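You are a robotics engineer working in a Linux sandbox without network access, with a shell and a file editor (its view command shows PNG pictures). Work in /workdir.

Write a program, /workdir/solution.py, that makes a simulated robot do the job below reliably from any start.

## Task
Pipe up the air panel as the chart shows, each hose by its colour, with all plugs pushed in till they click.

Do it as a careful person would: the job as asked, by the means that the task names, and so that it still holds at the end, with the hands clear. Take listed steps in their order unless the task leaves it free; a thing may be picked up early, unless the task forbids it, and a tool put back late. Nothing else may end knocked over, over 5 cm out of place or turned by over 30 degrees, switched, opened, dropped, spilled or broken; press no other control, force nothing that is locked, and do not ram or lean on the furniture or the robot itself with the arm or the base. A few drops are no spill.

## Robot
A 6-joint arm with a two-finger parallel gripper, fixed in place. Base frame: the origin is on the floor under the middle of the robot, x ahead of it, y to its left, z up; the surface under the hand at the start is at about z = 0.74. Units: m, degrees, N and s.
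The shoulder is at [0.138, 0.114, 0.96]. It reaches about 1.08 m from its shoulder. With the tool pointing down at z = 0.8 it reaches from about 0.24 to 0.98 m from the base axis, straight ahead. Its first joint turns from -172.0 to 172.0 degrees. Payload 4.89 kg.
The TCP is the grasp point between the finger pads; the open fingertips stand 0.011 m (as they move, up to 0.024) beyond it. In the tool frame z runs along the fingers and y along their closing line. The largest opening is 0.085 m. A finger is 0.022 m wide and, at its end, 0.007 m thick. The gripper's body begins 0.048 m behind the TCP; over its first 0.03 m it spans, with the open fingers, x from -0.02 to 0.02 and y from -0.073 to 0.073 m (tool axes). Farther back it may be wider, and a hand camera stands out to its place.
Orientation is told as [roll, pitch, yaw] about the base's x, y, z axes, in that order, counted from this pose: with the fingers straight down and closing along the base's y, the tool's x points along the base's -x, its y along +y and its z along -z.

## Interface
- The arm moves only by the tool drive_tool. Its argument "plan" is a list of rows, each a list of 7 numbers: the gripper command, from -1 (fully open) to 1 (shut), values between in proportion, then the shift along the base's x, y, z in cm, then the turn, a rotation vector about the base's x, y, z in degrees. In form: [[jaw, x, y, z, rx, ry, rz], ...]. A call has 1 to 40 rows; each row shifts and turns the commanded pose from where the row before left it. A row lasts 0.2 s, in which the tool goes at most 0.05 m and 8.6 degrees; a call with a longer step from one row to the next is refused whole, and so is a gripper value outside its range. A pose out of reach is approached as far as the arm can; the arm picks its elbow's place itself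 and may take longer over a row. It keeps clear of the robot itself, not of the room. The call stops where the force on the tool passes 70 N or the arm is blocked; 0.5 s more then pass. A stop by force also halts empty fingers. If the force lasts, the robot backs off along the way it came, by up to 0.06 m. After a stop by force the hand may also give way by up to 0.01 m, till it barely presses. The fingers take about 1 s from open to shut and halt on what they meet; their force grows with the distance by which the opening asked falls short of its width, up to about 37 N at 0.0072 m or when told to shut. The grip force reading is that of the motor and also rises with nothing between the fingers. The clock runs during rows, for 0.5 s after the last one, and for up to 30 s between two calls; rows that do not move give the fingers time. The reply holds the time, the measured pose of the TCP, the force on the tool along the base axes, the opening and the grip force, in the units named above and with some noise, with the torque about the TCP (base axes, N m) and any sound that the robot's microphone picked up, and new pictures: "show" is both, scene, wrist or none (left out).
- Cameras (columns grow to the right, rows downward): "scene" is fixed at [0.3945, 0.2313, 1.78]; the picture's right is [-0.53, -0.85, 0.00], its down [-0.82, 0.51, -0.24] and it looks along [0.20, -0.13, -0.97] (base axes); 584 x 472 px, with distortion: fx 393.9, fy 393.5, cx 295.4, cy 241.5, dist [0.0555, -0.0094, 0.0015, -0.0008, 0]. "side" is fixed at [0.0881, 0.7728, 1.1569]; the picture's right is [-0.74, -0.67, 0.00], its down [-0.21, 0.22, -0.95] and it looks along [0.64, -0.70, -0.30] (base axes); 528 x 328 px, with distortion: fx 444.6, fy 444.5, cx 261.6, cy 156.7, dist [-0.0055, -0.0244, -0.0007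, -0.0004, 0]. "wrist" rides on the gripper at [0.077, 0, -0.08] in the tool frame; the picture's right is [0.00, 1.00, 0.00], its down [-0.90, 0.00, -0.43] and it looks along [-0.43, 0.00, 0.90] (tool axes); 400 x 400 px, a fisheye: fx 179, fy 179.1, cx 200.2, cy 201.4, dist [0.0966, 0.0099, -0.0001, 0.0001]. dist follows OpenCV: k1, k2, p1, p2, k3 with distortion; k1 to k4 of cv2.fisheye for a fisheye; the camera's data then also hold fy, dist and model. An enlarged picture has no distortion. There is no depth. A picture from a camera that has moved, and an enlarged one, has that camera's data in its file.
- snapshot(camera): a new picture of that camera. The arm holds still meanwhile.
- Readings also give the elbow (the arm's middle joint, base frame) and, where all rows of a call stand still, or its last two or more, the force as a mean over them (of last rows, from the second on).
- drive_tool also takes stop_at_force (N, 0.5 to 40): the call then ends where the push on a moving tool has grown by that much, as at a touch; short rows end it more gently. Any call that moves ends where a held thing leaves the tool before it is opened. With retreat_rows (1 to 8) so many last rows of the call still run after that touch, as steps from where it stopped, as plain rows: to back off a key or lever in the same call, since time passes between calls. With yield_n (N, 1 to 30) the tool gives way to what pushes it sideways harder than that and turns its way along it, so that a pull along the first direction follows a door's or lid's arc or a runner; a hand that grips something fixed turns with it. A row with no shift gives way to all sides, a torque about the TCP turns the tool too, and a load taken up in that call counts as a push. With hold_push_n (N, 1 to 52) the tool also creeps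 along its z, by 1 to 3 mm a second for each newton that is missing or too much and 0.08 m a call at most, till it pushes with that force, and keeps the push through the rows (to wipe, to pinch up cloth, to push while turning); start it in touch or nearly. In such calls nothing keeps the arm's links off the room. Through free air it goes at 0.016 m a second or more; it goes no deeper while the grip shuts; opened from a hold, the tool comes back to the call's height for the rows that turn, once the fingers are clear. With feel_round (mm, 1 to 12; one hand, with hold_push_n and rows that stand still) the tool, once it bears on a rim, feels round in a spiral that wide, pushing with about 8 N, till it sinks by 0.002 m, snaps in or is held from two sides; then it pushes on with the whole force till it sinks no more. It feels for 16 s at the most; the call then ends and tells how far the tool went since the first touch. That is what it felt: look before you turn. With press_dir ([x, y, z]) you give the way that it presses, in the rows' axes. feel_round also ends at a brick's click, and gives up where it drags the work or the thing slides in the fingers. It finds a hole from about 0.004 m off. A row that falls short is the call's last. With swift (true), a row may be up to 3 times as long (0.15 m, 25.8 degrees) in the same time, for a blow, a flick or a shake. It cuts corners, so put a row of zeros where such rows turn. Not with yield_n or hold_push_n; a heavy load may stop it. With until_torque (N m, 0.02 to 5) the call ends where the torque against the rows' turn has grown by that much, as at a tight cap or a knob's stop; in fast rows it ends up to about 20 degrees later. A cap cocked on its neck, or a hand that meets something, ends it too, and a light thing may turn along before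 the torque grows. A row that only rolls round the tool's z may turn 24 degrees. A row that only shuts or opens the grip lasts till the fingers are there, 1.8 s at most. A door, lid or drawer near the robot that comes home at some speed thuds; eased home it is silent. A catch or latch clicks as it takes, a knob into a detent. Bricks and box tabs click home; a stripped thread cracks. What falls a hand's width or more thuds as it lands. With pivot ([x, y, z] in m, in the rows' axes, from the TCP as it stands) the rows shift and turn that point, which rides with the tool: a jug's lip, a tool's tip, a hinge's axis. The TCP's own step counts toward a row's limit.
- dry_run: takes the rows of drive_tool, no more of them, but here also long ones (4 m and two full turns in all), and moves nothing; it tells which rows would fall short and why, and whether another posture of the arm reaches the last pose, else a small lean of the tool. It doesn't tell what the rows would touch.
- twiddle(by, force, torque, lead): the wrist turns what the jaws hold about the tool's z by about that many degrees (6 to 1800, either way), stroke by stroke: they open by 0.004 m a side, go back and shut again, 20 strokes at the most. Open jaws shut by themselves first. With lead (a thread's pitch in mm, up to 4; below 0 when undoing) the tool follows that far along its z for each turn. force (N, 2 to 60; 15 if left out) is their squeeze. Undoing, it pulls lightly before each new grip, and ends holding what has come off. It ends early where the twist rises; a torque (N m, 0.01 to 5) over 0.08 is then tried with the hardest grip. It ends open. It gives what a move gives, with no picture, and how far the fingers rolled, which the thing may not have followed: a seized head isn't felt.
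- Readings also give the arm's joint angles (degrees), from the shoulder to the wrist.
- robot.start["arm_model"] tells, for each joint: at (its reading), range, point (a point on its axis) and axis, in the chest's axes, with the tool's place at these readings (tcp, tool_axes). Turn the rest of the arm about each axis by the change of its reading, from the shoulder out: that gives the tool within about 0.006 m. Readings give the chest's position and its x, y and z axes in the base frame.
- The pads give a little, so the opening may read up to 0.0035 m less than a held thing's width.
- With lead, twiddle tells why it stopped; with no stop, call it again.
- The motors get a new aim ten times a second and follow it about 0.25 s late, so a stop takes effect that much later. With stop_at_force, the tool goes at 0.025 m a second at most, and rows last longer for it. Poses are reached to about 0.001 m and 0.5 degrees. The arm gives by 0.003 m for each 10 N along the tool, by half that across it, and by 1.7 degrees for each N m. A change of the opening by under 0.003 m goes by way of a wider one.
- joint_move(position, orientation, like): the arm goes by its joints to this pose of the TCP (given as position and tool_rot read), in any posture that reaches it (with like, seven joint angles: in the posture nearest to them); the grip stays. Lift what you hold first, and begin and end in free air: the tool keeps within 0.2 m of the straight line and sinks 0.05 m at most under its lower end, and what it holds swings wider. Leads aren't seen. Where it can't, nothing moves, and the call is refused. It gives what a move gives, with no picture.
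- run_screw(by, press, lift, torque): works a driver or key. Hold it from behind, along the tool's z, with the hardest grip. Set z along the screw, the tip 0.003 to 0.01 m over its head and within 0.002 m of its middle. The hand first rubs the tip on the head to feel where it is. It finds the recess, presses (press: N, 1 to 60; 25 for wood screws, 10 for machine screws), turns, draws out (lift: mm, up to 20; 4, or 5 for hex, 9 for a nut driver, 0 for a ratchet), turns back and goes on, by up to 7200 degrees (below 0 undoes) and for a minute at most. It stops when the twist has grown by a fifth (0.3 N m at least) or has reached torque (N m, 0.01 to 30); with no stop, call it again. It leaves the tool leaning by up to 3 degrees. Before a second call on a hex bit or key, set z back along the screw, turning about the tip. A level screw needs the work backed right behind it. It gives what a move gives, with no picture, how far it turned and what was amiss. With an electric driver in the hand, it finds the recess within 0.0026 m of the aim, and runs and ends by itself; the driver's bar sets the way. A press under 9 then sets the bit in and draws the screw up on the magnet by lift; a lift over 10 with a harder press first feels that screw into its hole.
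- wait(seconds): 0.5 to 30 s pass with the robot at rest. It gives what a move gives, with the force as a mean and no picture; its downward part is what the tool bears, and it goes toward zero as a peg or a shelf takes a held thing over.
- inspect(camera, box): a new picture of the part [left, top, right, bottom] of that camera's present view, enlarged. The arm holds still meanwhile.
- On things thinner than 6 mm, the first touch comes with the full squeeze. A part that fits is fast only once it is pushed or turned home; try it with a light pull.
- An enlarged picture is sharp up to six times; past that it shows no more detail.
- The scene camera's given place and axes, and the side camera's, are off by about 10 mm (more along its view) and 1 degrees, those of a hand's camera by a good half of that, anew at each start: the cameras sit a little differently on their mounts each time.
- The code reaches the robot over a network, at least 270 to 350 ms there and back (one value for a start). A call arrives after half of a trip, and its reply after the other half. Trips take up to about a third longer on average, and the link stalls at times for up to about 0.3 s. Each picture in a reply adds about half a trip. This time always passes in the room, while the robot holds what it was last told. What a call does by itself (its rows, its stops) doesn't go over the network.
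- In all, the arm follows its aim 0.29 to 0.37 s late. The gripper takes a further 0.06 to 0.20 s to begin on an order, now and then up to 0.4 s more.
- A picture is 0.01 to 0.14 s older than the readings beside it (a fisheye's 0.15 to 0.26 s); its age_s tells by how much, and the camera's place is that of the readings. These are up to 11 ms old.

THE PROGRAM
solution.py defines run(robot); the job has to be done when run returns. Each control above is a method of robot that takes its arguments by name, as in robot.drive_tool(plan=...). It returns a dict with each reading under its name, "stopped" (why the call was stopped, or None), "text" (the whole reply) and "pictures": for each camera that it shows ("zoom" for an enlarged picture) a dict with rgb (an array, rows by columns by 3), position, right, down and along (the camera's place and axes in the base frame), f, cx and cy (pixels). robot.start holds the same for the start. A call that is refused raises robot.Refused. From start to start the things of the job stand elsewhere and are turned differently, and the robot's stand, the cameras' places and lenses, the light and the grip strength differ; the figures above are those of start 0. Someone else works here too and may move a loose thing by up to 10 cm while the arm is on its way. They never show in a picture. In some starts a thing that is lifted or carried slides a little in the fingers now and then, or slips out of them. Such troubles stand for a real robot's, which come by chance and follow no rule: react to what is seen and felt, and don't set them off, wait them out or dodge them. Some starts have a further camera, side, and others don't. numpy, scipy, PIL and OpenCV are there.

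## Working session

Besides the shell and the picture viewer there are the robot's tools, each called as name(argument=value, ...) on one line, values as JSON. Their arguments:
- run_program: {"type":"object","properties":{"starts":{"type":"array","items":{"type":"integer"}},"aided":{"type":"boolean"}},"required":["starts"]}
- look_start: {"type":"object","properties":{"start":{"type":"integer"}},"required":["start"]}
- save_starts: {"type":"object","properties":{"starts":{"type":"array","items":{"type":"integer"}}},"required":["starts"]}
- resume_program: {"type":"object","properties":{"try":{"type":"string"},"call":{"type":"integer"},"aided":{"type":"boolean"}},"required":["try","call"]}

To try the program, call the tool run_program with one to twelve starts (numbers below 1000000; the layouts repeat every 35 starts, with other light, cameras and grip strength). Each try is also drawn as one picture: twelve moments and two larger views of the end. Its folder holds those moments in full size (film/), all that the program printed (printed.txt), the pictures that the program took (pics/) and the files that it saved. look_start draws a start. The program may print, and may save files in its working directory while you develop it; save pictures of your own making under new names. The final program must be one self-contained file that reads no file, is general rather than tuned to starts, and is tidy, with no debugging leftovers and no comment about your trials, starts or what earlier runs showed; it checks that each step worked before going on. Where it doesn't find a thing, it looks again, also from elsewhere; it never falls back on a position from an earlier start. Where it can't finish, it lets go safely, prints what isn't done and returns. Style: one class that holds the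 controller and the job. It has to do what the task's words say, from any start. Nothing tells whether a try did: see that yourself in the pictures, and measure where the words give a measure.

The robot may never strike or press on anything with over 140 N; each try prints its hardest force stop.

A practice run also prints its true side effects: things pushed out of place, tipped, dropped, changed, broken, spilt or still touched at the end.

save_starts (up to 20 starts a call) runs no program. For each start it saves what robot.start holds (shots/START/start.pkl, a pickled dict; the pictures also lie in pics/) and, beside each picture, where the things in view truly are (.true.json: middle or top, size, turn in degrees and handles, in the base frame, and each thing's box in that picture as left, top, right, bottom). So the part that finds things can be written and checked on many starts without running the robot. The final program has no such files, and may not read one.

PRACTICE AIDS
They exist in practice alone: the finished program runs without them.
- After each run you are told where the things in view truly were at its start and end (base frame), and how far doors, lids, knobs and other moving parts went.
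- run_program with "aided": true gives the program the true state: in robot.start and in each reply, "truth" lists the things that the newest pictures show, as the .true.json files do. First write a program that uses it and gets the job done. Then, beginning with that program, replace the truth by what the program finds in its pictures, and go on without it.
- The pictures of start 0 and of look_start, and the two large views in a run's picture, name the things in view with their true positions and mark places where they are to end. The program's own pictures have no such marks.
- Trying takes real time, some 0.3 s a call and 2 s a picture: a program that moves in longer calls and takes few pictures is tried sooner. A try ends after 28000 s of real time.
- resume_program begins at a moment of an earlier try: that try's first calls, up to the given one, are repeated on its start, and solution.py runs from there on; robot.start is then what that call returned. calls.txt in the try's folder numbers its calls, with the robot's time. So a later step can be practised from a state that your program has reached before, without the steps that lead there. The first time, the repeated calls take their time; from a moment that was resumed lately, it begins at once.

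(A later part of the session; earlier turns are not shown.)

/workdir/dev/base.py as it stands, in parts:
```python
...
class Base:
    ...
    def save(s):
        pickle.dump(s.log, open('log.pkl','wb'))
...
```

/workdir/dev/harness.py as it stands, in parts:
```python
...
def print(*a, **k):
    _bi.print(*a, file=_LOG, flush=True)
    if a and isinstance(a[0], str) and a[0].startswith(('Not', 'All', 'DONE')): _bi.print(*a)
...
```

run_program(starts=[412,413,414,415,416,417,418,419,420,421,422,423])

```text
start 412: the program ran to its end; ended at 649 s after 223 calls; force stops 0; side effects: none; picture: runs/036_start412/film.png
truly, at the start (base frame, m): black air hose middle [0.672, 0.455, 0.743]; black hose plug middle [0.614, 0.33, 0.747], turned 163.0 degrees; black hose plug middle [0.668, 0.317, 0.747], turned 166.0 degrees; black air hose middle [0.736, 0.542, 0.744]; black hose plug middle [0.75, 0.418, 0.747], turned 25.0 degrees; black hose plug middle [0.793, 0.407, 0.747], turned 16.0 degrees; blue air hose middle [0.544, -0.153, 0.731]; blue hose plug middle [0.583, -0.021, 0.747], turned 149.0 degrees; blue hose plug middle [0.632, -0.05, 0.747], turned 148.0 degrees; white air hose middle [0.687, 0.068, 0.743]; white hose plug middle [0.65, 0.147, 0.747], turned -60.0 degrees; white hose plug middle [0.706, 0.153, 0.747], turned -93.0 degrees; blue air hose middle [0.739, -0.075, 0.743]; blue hose plug middle [0.674, 0.048, 0.747], turned 148.0 degrees; blue hose plug middle [0.727, 0.064, 0.747], turned -136.0 degrees; red air hose middle [0.768, 0.29, 0.746]
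truly, at the end (base frame, m): black air hose middle [0.72, 0.358, 0.76]; black hose plug middle [0.824, 0.191, 0.78], turned -91.0 degrees; black hose plug middle [0.824, 0.52, 0.78], turned -91.0 degrees; black air hose middle [0.716, 0.337, 0.76]; black hose plug middle [0.824, 0.445, 0.78], turned 84.0 degrees; black hose plug middle [0.824, 0.233, 0.78], turned 88.0 degrees; blue air hose middle [0.75, -0.025, 0.772]; blue hose plug middle [0.824, -0.195, 0.78], turned 89.0 degrees; blue hose plug middle [0.824, 0.149, 0.78], turned -79.0 degrees; white air hose middle [0.747, 0.043, 0.763]; white hose plug middle [0.824, 0.107, 0.78], turned 91.0 degrees; white hose plug middle [0.824, -0.015, 0.78], turned 108.0 degrees; blue air hose middle [0.694, -0.015, 0.756]; blue hose plug middle [0.824, 0.065, 0.78], turned 166.0 degrees; blue hose plug middle [0.824, -0.09, 0.78], turned -138.0 degrees; red air hose middle [0.769, 0.314, 0.756]
All hoses are plugged in.

start 413: the program ran to its end; ended at 566 s after 197 calls; force stops 0; side effects: none; picture: runs/036_start413/film.png
truly, at the start (base frame, m): black air hose middle [0.616, 0.566, 0.743]; black hose plug middle [0.58, 0.436, 0.747], turned -12.0 degrees; black hose plug middle [0.63, 0.425, 0.747], turned 4.0 degrees; black air hose middle [0.58, 0.432, 0.742]; black hose plug middle [0.511, 0.312, 0.747], turned 150.0 degrees; black hose plug middle [0.564, 0.293, 0.747], turned 2.0 degrees; blue air hose middle [0.511, -0.178, 0.742]; blue hose plug middle [0.503, -0.04, 0.747], turned -178.0 degrees; blue hose plug middle [0.558, -0.048, 0.747], turned -179.0 degrees; white air hose middle [0.483, 0.083, 0.743]; white hose plug middle [0.498, 0.169, 0.747], turned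 -109.0 degrees; white hose plug middle [0.547, 0.142, 0.747], turned -156.0 degrees; blue air hose middle [0.693, -0.149, 0.742]; blue hose plug middle [0.622, -0.034, 0.747], turned -147.0 degrees; blue hose plug middle [0.672, -0.009, 0.747], turned -148.0 degrees; red air hose middle [0.672, 0.261, 0.75]
truly, at the end (base frame, m): black air hose middle [0.602, 0.347, 0.756]; black hose plug middle [0.724, 0.233, 0.78], turned 94.0 degrees; black hose plug middle [0.724, 0.445, 0.78], turned -105.0 degrees; black air hose middle [0.619, 0.359, 0.762]; black hose plug middle [0.724, 0.191, 0.78], turned 92.0 degrees; black hose plug middle [0.724, 0.52, 0.78], turned -119.0 degrees; blue air hose middle [0.624, -0.023, 0.762]; blue hose plug middle [0.724, 0.149, 0.78], turned 96.0 degrees; blue hose plug middle [0.724, -0.195, 0.78], turned 110.0 degrees; white air hose middle [0.645, 0.045, 0.77]; white hose plug middle [0.724, 0.107, 0.78], turned 86.0 degrees; white hose plug middle [0.724, -0.015, 0.78], turned 97.0 degrees; blue air hose middle [0.595, -0.005, 0.755]; blue hose plug middle [0.724, 0.065, 0.78], turned 111.0 degrees; blue hose plug middle [0.724, -0.09, 0.78], turned 93.0 degrees; red air hose middle [0.667, 0.314, 0.762]
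All hoses are plugged in.

start 414: the program ran to its end; ended at 599 s after 209 calls; force stops 0; side effects: none; picture: runs/036_start414/film.png
truly, at the start (base frame, m): black air hose middle [0.674, 0.471, 0.744]; black hose plug middle [0.602, 0.352, 0.747], turned 157.0 degrees; black hose plug middle [0.653, 0.335, 0.747], turned 162.0 degrees; black air hose middle [0.733, 0.459, 0.742]; black hose plug middle [0.712, 0.322, 0.747], turned -1.0 degrees; black hose plug middle [0.766, 0.325, 0.747], turned 166.0 degrees; blue air hose middle [0.623, -0.139, 0.742]; blue hose plug middle [0.583, -0.007, 0.747], turned -164.0 degrees; blue hose plug middle [0.639, -0.002, 0.747], turned -165.0 degrees; white air hose middle [0.679, 0.095, 0.743]; white hose plug middle [0.65, 0.177, 0.747], turned -54.0 degrees; white hose plug middle [0.706, 0.178, 0.747], turned -120.0 degrees; blue air hose middle [0.767, -0.085, 0.742]; blue hose plug middle [0.718, 0.045, 0.747], turned -155.0 degrees; blue hose plug middle [0.774, 0.054, 0.747], turned -160.0 degrees; red air hose middle [0.769, 0.306, 0.746]
truly, at the end (base frame, m): black air hose middle [0.746, 0.357, 0.766]; black hose plug middle [0.824, 0.52, 0.78], turned -92.0 degrees; black hose plug middle [0.824, 0.191, 0.78], turned 15.0 degrees; black air hose middle [0.699, 0.341, 0.755]; black hose plug middle [0.824, 0.233, 0.78], turned -94.0 degrees; black hose plug middle [0.824, 0.445, 0.78], turned 99.0 degrees; blue air hose middle [0.724, -0.024, 0.762]; blue hose plug middle [0.824, 0.149, 0.78], turned 93.0 degrees; blue hose plug middle [0.824, -0.195, 0.78], turned 92.0 degrees; white air hose middle [0.746, 0.045, 0.77]; white hose plug middle [0.824, 0.107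, 0.78], turned 87.0 degrees; white hose plug middle [0.824, -0.015, 0.78], turned -95.0 degrees; blue air hose middle [0.694, -0.014, 0.755]; blue hose plug middle [0.824, 0.065, 0.78], turned 108.0 degrees; blue hose plug middle [0.824, -0.09, 0.78], turned 93.0 degrees; red air hose middle [0.782, 0.296, 0.754]
All hoses are plugged in.

start 415: the program ran to its end; ended at 720 s after 260 calls; force stops 0; side effects: none; picture: runs/036_start415/film.png
truly, at the start (base frame, m): black air hose middle [0.575, 0.588, 0.742]; black hose plug middle [0.487, 0.481, 0.747], turned -20.0 degrees; black hose plug middle [0.537, 0.455, 0.747], turned -18.0 degrees; black air hose middle [0.693, 0.692, 0.742]; black hose plug middle [0.645, 0.562, 0.747], turned -1.0 degrees; black hose plug middle [0.701, 0.554, 0.747], turned 1.0 degrees; blue air hose middle [0.615, 0.085, 0.742]; blue hose plug middle [0.594, 0.222, 0.747], turned -163.0 degrees; blue hose plug middle [0.65, 0.219, 0.747], turned -12.0 degrees; white air hose middle [0.512, 0.293, 0.743]; white hose plug middle [0.474, 0.371, 0.747], turned -45.0 degrees; white hose plug middle [0.529, 0.379, 0.747], turned -111.0 degrees; blue air hose middle [0.682, -0.003, 0.743]; blue hose plug middle [0.603, 0.109, 0.747], turned -161.0 degrees; blue hose plug middle [0.66, 0.135, 0.747], turned 14.0 degrees; red air hose middle [0.69, 0.416, 0.746]
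truly, at the end (base frame, m): black air hose middle [0.62, 0.506, 0.758]; black hose plug middle [0.724, 0.341, 0.78], turned -115.0 degrees; black hose plug middle [0.724, 0.67, 0.78], turned -91.0 degrees; black air hose middle [0.61, 0.495, 0.761]; black hose plug middle [0.723, 0.595, 0.78], turned -77.0 degrees; black hose plug middle [0.724, 0.383, 0.78], turned 95.0 degrees; blue air hose middle [0.599, 0.151, 0.755]; blue hose plug middle [0.724, 0.215, 0.78], turned -92.0 degrees; blue hose plug middle [0.724, 0.06, 0.78], turned -92.0 degrees; white air hose middle [0.646, 0.195, 0.767]; white hose plug middle [0.724, 0.257, 0.78], turned 87.0 degrees; white hose plug middle [0.724, 0.135, 0.78], turned -92.0 degrees; blue air hose middle [0.664, 0.119, 0.771]; blue hose plug middle [0.724, 0.299, 0.78], turned 82.0 degrees; blue hose plug middle [0.724, -0.045, 0.78], turned -87.0 degrees; red air hose middle [0.668, 0.462, 0.762]
All hoses are plugged in.

start 416: the program ran to its end; ended at 649 s after 235 calls; force stops 0; side effects: none; picture: runs/036_start416/film.png
truly, at the start (base frame, m): black air hose middle [0.683, 0.551, 0.742]; black hose plug middle [0.635, 0.421, 0.747], turned -1.0 degrees; black hose plug middle [0.69, 0.412, 0.747], turned 1.0 degrees; black air hose middle [0.811, 0.585, 0.742]; black hose plug middle [0.805, 0.446, 0.747], turned 17.0 degrees; black hose plug middle [0.86, 0.455, 0.747], turned 19.0 degrees; blue air hose middle [0.628, -0.154, 0.742]; blue hose plug middle [0.639, -0.016, 0.747], turned 166.0 degrees; blue hose plug middle [0.693, -0.032, 0.747], turned 169.0 degrees; white air hose middle [0.724, 0.246, 0.743]; white hose plug middle [0.725, 0.333, 0.747], turned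 -72.0 degrees; white hose plug middle [0.778, 0.315, 0.747], turned -137.0 degrees; blue air hose middle [0.765, -0.151, 0.742]; blue hose plug middle [0.802, -0.017, 0.747], turned 163.0 degrees; blue hose plug middle [0.852, -0.043, 0.747], turned 162.0 degrees; red air hose middle [0.839, 0.307, 0.749]
truly, at the end (base frame, m): black air hose middle [0.77, 0.407, 0.76]; black hose plug middle [0.874, 0.241, 0.78], turned -91.0 degrees; black hose plug middle [0.874, 0.57, 0.78], turned -93.0 degrees; black air hose middle [0.749, 0.39, 0.756]; black hose plug middle [0.874, 0.283, 0.78], turned -92.0 degrees; black hose plug middle [0.873, 0.495, 0.78], turned -86.0 degrees; blue air hose middle [0.773, 0.026, 0.766]; blue hose plug middle [0.873, 0.199, 0.781], turned -45.0 degrees; blue hose plug middle [0.874, -0.145, 0.78], turned 92.0 degrees; white air hose middle [0.796, 0.095, 0.768]; white hose plug middle [0.874, 0.157, 0.78], turned 89.0 degrees; white hose plug middle [0.874, 0.035, 0.78], turned 106.0 degrees; blue air hose middle [0.743, 0.037, 0.758]; blue hose plug middle [0.874, 0.115, 0.78], turned 39.0 degrees; blue hose plug middle [0.874, -0.04, 0.78], turned -92.0 degrees; red air hose middle [0.818, 0.356, 0.76]
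All hoses are plugged in.

start 417: the program ran to its end; ended at 723 s after 261 calls; force stops 0; side effects: none; picture: runs/036_start417/film.png
truly, at the start (base frame, m): black air hose middle [0.536, 0.492, 0.742]; black hose plug middle [0.551, 0.354, 0.747], turned -172.0 degrees; black hose plug middle [0.604, 0.372, 0.747], turned 26.0 degrees; black air hose middle [0.738, 0.466, 0.742]; black hose plug middle [0.657, 0.36, 0.747], turned -31.0 degrees; black hose plug middle [0.703, 0.329, 0.747], turned -28.0 degrees; blue air hose middle [0.633, -0.232, 0.742]; blue hose plug middle [0.569, -0.109, 0.747], turned -48.0 degrees; blue hose plug middle [0.623, -0.094, 0.747], turned -159.0 degrees; white air hose middle [0.576, 0.017, 0.743]; white hose plug middle [0.578, 0.105, 0.747], turned -82.0 degrees; white hose plug middle [0.631, 0.085, 0.747], turned -152.0 degrees; blue air hose middle [0.588, -0.104, 0.745]; blue hose plug middle [0.579, 0.032, 0.747], turned 173.0 degrees; blue hose plug middle [0.634, 0.022, 0.747], turned -179.0 degrees; red air hose middle [0.71, 0.285, 0.746]
truly, at the end (base frame, m): black air hose middle [0.669, 0.355, 0.761]; black hose plug middle [0.774, 0.191, 0.78], turned -96.0 degrees; black hose plug middle [0.774, 0.52, 0.78], turned 92.0 degrees; black air hose middle [0.65, 0.331, 0.756]; black hose plug middle [0.774, 0.233, 0.78], turned 76.0 degrees; black hose plug middle [0.774, 0.445, 0.78], turned -118.0 degrees; blue air hose middle [0.673, -0.022, 0.762]; blue hose plug middle [0.774, 0.149, 0.78], turned 90.0 degrees; blue hose plug middle [0.774, -0.195, 0.78], turned 92.0 degrees; white air hose middle [0.696, 0.043, 0.765]; white hose plug middle [0.774, 0.107,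 0.78], turned 97.0 degrees; white hose plug middle [0.774, -0.015, 0.78], turned -96.0 degrees; blue air hose middle [0.66, -0.014, 0.756]; blue hose plug middle [0.774, 0.065, 0.78], turned 91.0 degrees; blue hose plug middle [0.774, -0.09, 0.78], turned 101.0 degrees; red air hose middle [0.719, 0.312, 0.759]
All hoses are plugged in.

start 418: the program ran to its end; ended at 678 s after 246 calls; force stops 0; side effects: none; picture: runs/036_start418/film.png
truly, at the start (base frame, m): black air hose middle [0.668, 0.659, 0.742]; black hose plug middle [0.583, 0.549, 0.747], turned -16.0 degrees; black hose plug middle [0.633, 0.525, 0.747], turned -14.0 degrees; black air hose middle [0.564, 0.544, 0.744]; black hose plug middle [0.575, 0.407, 0.747], turned 21.0 degrees; black hose plug middle [0.628, 0.424, 0.747], turned 22.0 degrees; blue air hose middle [0.563, -0.086, 0.742]; blue hose plug middle [0.532, 0.049, 0.747], turned -168.0 degrees; blue hose plug middle [0.588, 0.05, 0.747], turned -169.0 degrees; white air hose middle [0.568, 0.151, 0.743]; white hose plug middle [0.556, 0.238, 0.747], turned -64.0 degrees; white hose plug middle [0.611, 0.227, 0.747], turned -129.0 degrees; blue air hose middle [0.689, -0.08, 0.742]; blue hose plug middle [0.682, 0.059, 0.747], turned -178.0 degrees; blue hose plug middle [0.737, 0.05, 0.747], turned -179.0 degrees; red air hose middle [0.729, 0.382, 0.746]
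truly, at the end (base frame, m): black air hose middle [0.649, 0.444, 0.757]; black hose plug middle [0.773, 0.334, 0.78], turned -102.0 degrees; black hose plug middle [0.774, 0.545, 0.78], turned -101.0 degrees; black air hose middle [0.669, 0.459, 0.759]; black hose plug middle [0.774, 0.291, 0.78], turned 88.0 degrees; black hose plug middle [0.774, 0.62, 0.78], turned -91.0 degrees; blue air hose middle [0.674, 0.077, 0.762]; blue hose plug middle [0.774, 0.249, 0.78], turned 87.0 degrees; blue hose plug middle [0.774, -0.095, 0.78], turned -102.0 degrees; white air hose middle [0.696, 0.145, 0.77]; white hose plug middle [0.774, 0.207, 0.78], turned 90.0 degrees; white hose plug middle [0.774, 0.085, 0.78], turned -74.0 degrees; blue air hose middle [0.644, 0.086, 0.755]; blue hose plug middle [0.774, 0.165, 0.78], turned -91.0 degrees; blue hose plug middle [0.774, 0.01, 0.78], turned -91.0 degrees; red air hose middle [0.719, 0.414, 0.757]
All hoses are plugged in.

start 419: the program ran to its end; ended at 517 s after 183 calls; force stops 0; side effects: none; picture: runs/036_start419/film.png
truly, at the start (base frame, m): black air hose middle [0.623, 0.653, 0.742]; black hose plug middle [0.553, 0.533, 0.747], turned -11.0 degrees; black hose plug middle [0.606, 0.515, 0.747], turned -9.0 degrees; black air hose middle [0.733, 0.637, 0.742]; black hose plug middle [0.672, 0.513, 0.747], turned -7.0 degrees; black hose plug middle [0.726, 0.498, 0.747], turned -5.0 degrees; blue air hose middle [0.6, -0.017, 0.743]; blue hose plug middle [0.528, 0.103, 0.747], turned 19.0 degrees; blue hose plug middle [0.582, 0.12, 0.747], turned 20.0 degrees; white air hose middle [0.572, 0.256, 0.743]; white hose plug middle [0.553, 0.341, 0.747], turned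 -59.0 degrees; white hose plug middle [0.609, 0.335, 0.747], turned -124.0 degrees; blue air hose middle [0.669, -0.086, 0.743]; blue hose plug middle [0.704, 0.048, 0.747], turned 154.0 degrees; blue hose plug middle [0.755, 0.024, 0.747], turned -151.0 degrees; red air hose middle [0.739, 0.362, 0.746]
truly, at the end (base frame, m): black air hose middle [0.67, 0.456, 0.76]; black hose plug middle [0.774, 0.291, 0.78], turned -98.0 degrees; black hose plug middle [0.774, 0.62, 0.78], turned -93.0 degrees; black air hose middle [0.667, 0.439, 0.756]; black hose plug middle [0.774, 0.545, 0.78], turned -97.0 degrees; black hose plug middle [0.774, 0.333, 0.78], turned 101.0 degrees; blue air hose middle [0.679, 0.077, 0.765]; blue hose plug middle [0.774, 0.249, 0.78], turned 91.0 degrees; blue hose plug middle [0.774, -0.095, 0.78], turned -91.0 degrees; white air hose middle [0.696, 0.145, 0.766]; white hose plug middle [0.774, 0.207, 0.78], turned 93.0 degrees; white hose plug middle [0.774, 0.085, 0.78], turned -168.0 degrees; blue air hose middle [0.682, 0.041, 0.759]; blue hose plug middle [0.774, 0.165, 0.78], turned -92.0 degrees; blue hose plug middle [0.774, 0.01, 0.78], turned -92.0 degrees; red air hose middle [0.718, 0.409, 0.758]
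All hoses are plugged in.

start 420: the program ran to its end; ended at 700 s after 251 calls; force stops 0; side effects: none; picture: runs/036_start420/film.png
truly, at the start (base frame, m): black air hose middle [0.699, 0.522, 0.746]; black hose plug middle [0.647, 0.402, 0.747], turned 149.0 degrees; black hose plug middle [0.702, 0.39, 0.747], turned -9.0 degrees; black air hose middle [0.685, 0.45, 0.743]; black hose plug middle [0.66, 0.313, 0.747], turned -3.0 degrees; black hose plug middle [0.717, 0.315, 0.747], turned 7.0 degrees; blue air hose middle [0.727, -0.117, 0.742]; blue hose plug middle [0.658, 0.003, 0.747], turned 5.0 degrees; blue hose plug middle [0.712, 0.021, 0.747], turned -132.0 degrees; white air hose middle [0.584, 0.051, 0.743]; white hose plug middle [0.539, 0.126, 0.747], turned -41.0 degrees; white hose plug middle [0.594, 0.138, 0.747], turned -107.0 degrees; blue air hose middle [0.732, -0.26, 0.743]; blue hose plug middle [0.672, -0.136, 0.747], turned -161.0 degrees; blue hose plug middle [0.726, -0.121, 0.747], turned -174.0 degrees; red air hose middle [0.704, 0.239, 0.746]
truly, at the end (base frame, m): black air hose middle [0.669, 0.306, 0.762]; black hose plug middle [0.774, 0.141, 0.78], turned 44.0 degrees; black hose plug middle [0.774, 0.47, 0.78], turned 73.0 degrees; black air hose middle [0.649, 0.289, 0.756]; black hose plug middle [0.774, 0.183, 0.78], turned 91.0 degrees; black hose plug middle [0.774, 0.395, 0.78], turned -104.0 degrees; blue air hose middle [0.706, -0.084, 0.763]; blue hose plug middle [0.774, 0.099, 0.78], turned 97.0 degrees; blue hose plug middle [0.774, -0.245, 0.78], turned -88.0 degrees; white air hose middle [0.696, -0.005, 0.767]; white hose plug middle [0.774, 0.057, 0.78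], turned 91.0 degrees; white hose plug middle [0.774, -0.065, 0.78], turned -82.0 degrees; blue air hose middle [0.644, -0.065, 0.757]; blue hose plug middle [0.774, 0.015, 0.78], turned 94.0 degrees; blue hose plug middle [0.774, -0.14, 0.78], turned -92.0 degrees; red air hose middle [0.719, 0.262, 0.76]
All hoses are plugged in.

start 421: the program ran to its end; ended at 581 s after 197 calls; force stops 0; side effects: none; picture: runs/036_start421/film.png
truly, at the start (base frame, m): black air hose middle [0.568, 0.541, 0.742]; black hose plug middle [0.536, 0.407, 0.747], turned 6.0 degrees; black hose plug middle [0.592, 0.405, 0.747], turned 8.0 degrees; black air hose middle [0.657, 0.54, 0.742]; black hose plug middle [0.629, 0.405, 0.747], turned 7.0 degrees; black hose plug middle [0.685, 0.404, 0.747], turned 10.0 degrees; blue air hose middle [0.505, -0.045, 0.737]; blue hose plug middle [0.548, 0.087, 0.747], turned 149.0 degrees; blue hose plug middle [0.596, 0.058, 0.747], turned 149.0 degrees; white air hose middle [0.629, 0.169, 0.743]; white hose plug middle [0.596, 0.227, 0.747], turned 13.0 degrees; white hose plug middle [0.642, 0.259, 0.747], turned -136.0 degrees; blue air hose middle [0.702, 0.023, 0.742]; blue hose plug middle [0.65, 0.152, 0.747], turned 7.0 degrees; blue hose plug middle [0.705, 0.162, 0.747], turned -155.0 degrees; red air hose middle [0.722, 0.382, 0.746]
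truly, at the end (base frame, m): black air hose middle [0.67, 0.456, 0.761]; black hose plug middle [0.774, 0.291, 0.78], turned -91.0 degrees; black hose plug middle [0.774, 0.62, 0.78], turned -91.0 degrees; black air hose middle [0.649, 0.439, 0.756]; black hose plug middle [0.774, 0.333, 0.78], turned -80.0 degrees; black hose plug middle [0.774, 0.545, 0.78], turned 99.0 degrees; blue air hose middle [0.698, 0.076, 0.769]; blue hose plug middle [0.774, -0.095, 0.78], turned 92.0 degrees; blue hose plug middle [0.774, 0.249, 0.78], turned -155.0 degrees; white air hose middle [0.703, 0.163, 0.767]; white hose plug middle [0.774, 0.207, 0.78], turned -90.0 degrees; white hose plug middle [0.774, 0.085, 0.78], turned -76.0 degrees; blue air hose middle [0.644, 0.085, 0.755]; blue hose plug middle [0.774, 0.165, 0.78], turned 92.0 degrees; blue hose plug middle [0.774, 0.01, 0.78], turned -106.0 degrees; red air hose middle [0.719, 0.413, 0.757]
All hoses are plugged in.

start 422: the program ran to its end; ended at 620 s after 221 calls; force stops 0; side effects: none; picture: runs/036_start422/film.png
truly, at the start (base frame, m): black air hose middle [0.608, 0.493, 0.743]; black hose plug middle [0.55, 0.369, 0.747], turned -14.0 degrees; black hose plug middle [0.604, 0.354, 0.747], turned -14.0 degrees; black air hose middle [0.653, 0.583, 0.743]; black hose plug middle [0.655, 0.446, 0.748], turned -55.0 degrees; black hose plug middle [0.709, 0.455, 0.747], turned 18.0 degrees; blue air hose middle [0.629, -0.013, 0.742]; blue hose plug middle [0.615, 0.121, 0.747], turned -155.0 degrees; blue hose plug middle [0.67, 0.122, 0.747], turned -175.0 degrees; white air hose middle [0.58, 0.154, 0.743]; white hose plug middle [0.544, 0.23, 0.747], turned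 -36.0 degrees; white hose plug middle [0.599, 0.241, 0.747], turned -145.0 degrees; blue air hose middle [0.738, -0.145, 0.742]; blue hose plug middle [0.668, -0.026, 0.747], turned -150.0 degrees; blue hose plug middle [0.721, -0.008, 0.747], turned -152.0 degrees; red air hose middle [0.706, 0.338, 0.746]
truly, at the end (base frame, m): black air hose middle [0.682, 0.4, 0.768]; black hose plug middle [0.774, 0.241, 0.78], turned -97.0 degrees; black hose plug middle [0.774, 0.57, 0.78], turned -90.0 degrees; black air hose middle [0.676, 0.427, 0.761]; black hose plug middle [0.774, 0.283, 0.78], turned 91.0 degrees; black hose plug middle [0.774, 0.495, 0.78], turned -112.0 degrees; blue air hose middle [0.674, 0.03, 0.762]; blue hose plug middle [0.774, 0.199, 0.78], turned 93.0 degrees; blue hose plug middle [0.774, -0.145, 0.78], turned 107.0 degrees; white air hose middle [0.697, 0.1, 0.766]; white hose plug middle [0.774, 0.157, 0.78], turned 89.0 degrees; white hose plug middle [0.774, 0.035, 0.78], turned -92.0 degrees; blue air hose middle [0.645, 0.024, 0.756]; blue hose plug middle [0.774, 0.115, 0.78], turned -89.0 degrees; blue hose plug middle [0.774, -0.04, 0.78], turned -9.0 degrees; red air hose middle [0.719, 0.361, 0.757]
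All hoses are plugged in.

start 423: the program ran to its end; ended at 701 s after 258 calls; force stops 0; side effects: none; picture: runs/036_start423/film.png
truly, at the start (base frame, m): black air hose middle [0.63, 0.57, 0.743]; black hose plug middle [0.637, 0.43, 0.747], turned 35.0 degrees; black hose plug middle [0.693, 0.447, 0.747], turned -44.0 degrees; black air hose middle [0.692, 0.455, 0.742]; black hose plug middle [0.633, 0.329, 0.747], turned 3.0 degrees; black hose plug middle [0.687, 0.316, 0.747], turned 8.0 degrees; blue air hose middle [0.599, -0.094, 0.742]; blue hose plug middle [0.568, 0.041, 0.747], turned -168.0 degrees; blue hose plug middle [0.624, 0.042, 0.747], turned -169.0 degrees; white air hose middle [0.604, 0.151, 0.743]; white hose plug middle [0.587, 0.237, 0.747], turned -60.0 degrees; white hose plug middle [0.642, 0.23, 0.747], turned -125.0 degrees; blue air hose middle [0.694, -0.212, 0.742]; blue hose plug middle [0.683, -0.074, 0.747], turned -176.0 degrees; blue hose plug middle [0.739, -0.081, 0.747], turned -177.0 degrees; red air hose middle [0.751, 0.249, 0.751]
truly, at the end (base frame, m): black air hose middle [0.652, 0.345, 0.756]; black hose plug middle [0.774, 0.233, 0.78], turned -93.0 degrees; black hose plug middle [0.774, 0.445, 0.78], turned 113.0 degrees; black air hose middle [0.669, 0.358, 0.763]; black hose plug middle [0.774, 0.191, 0.78], turned -83.0 degrees; black hose plug middle [0.774, 0.52, 0.78], turned -106.0 degrees; blue air hose middle [0.675, -0.023, 0.758]; blue hose plug middle [0.774, 0.149, 0.78], turned 49.0 degrees; blue hose plug middle [0.774, -0.195, 0.78], turned -96.0 degrees; white air hose middle [0.696, 0.044, 0.768]; white hose plug middle [0.774, 0.107, 0.78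], turned 90.0 degrees; white hose plug middle [0.774, -0.015, 0.78], turned 74.0 degrees; blue air hose middle [0.643, -0.012, 0.758]; blue hose plug middle [0.774, 0.065, 0.78], turned -38.0 degrees; blue hose plug middle [0.774, -0.09, 0.78], turned -104.0 degrees; red air hose middle [0.719, 0.305, 0.769]
All hoses are plugged in.
```

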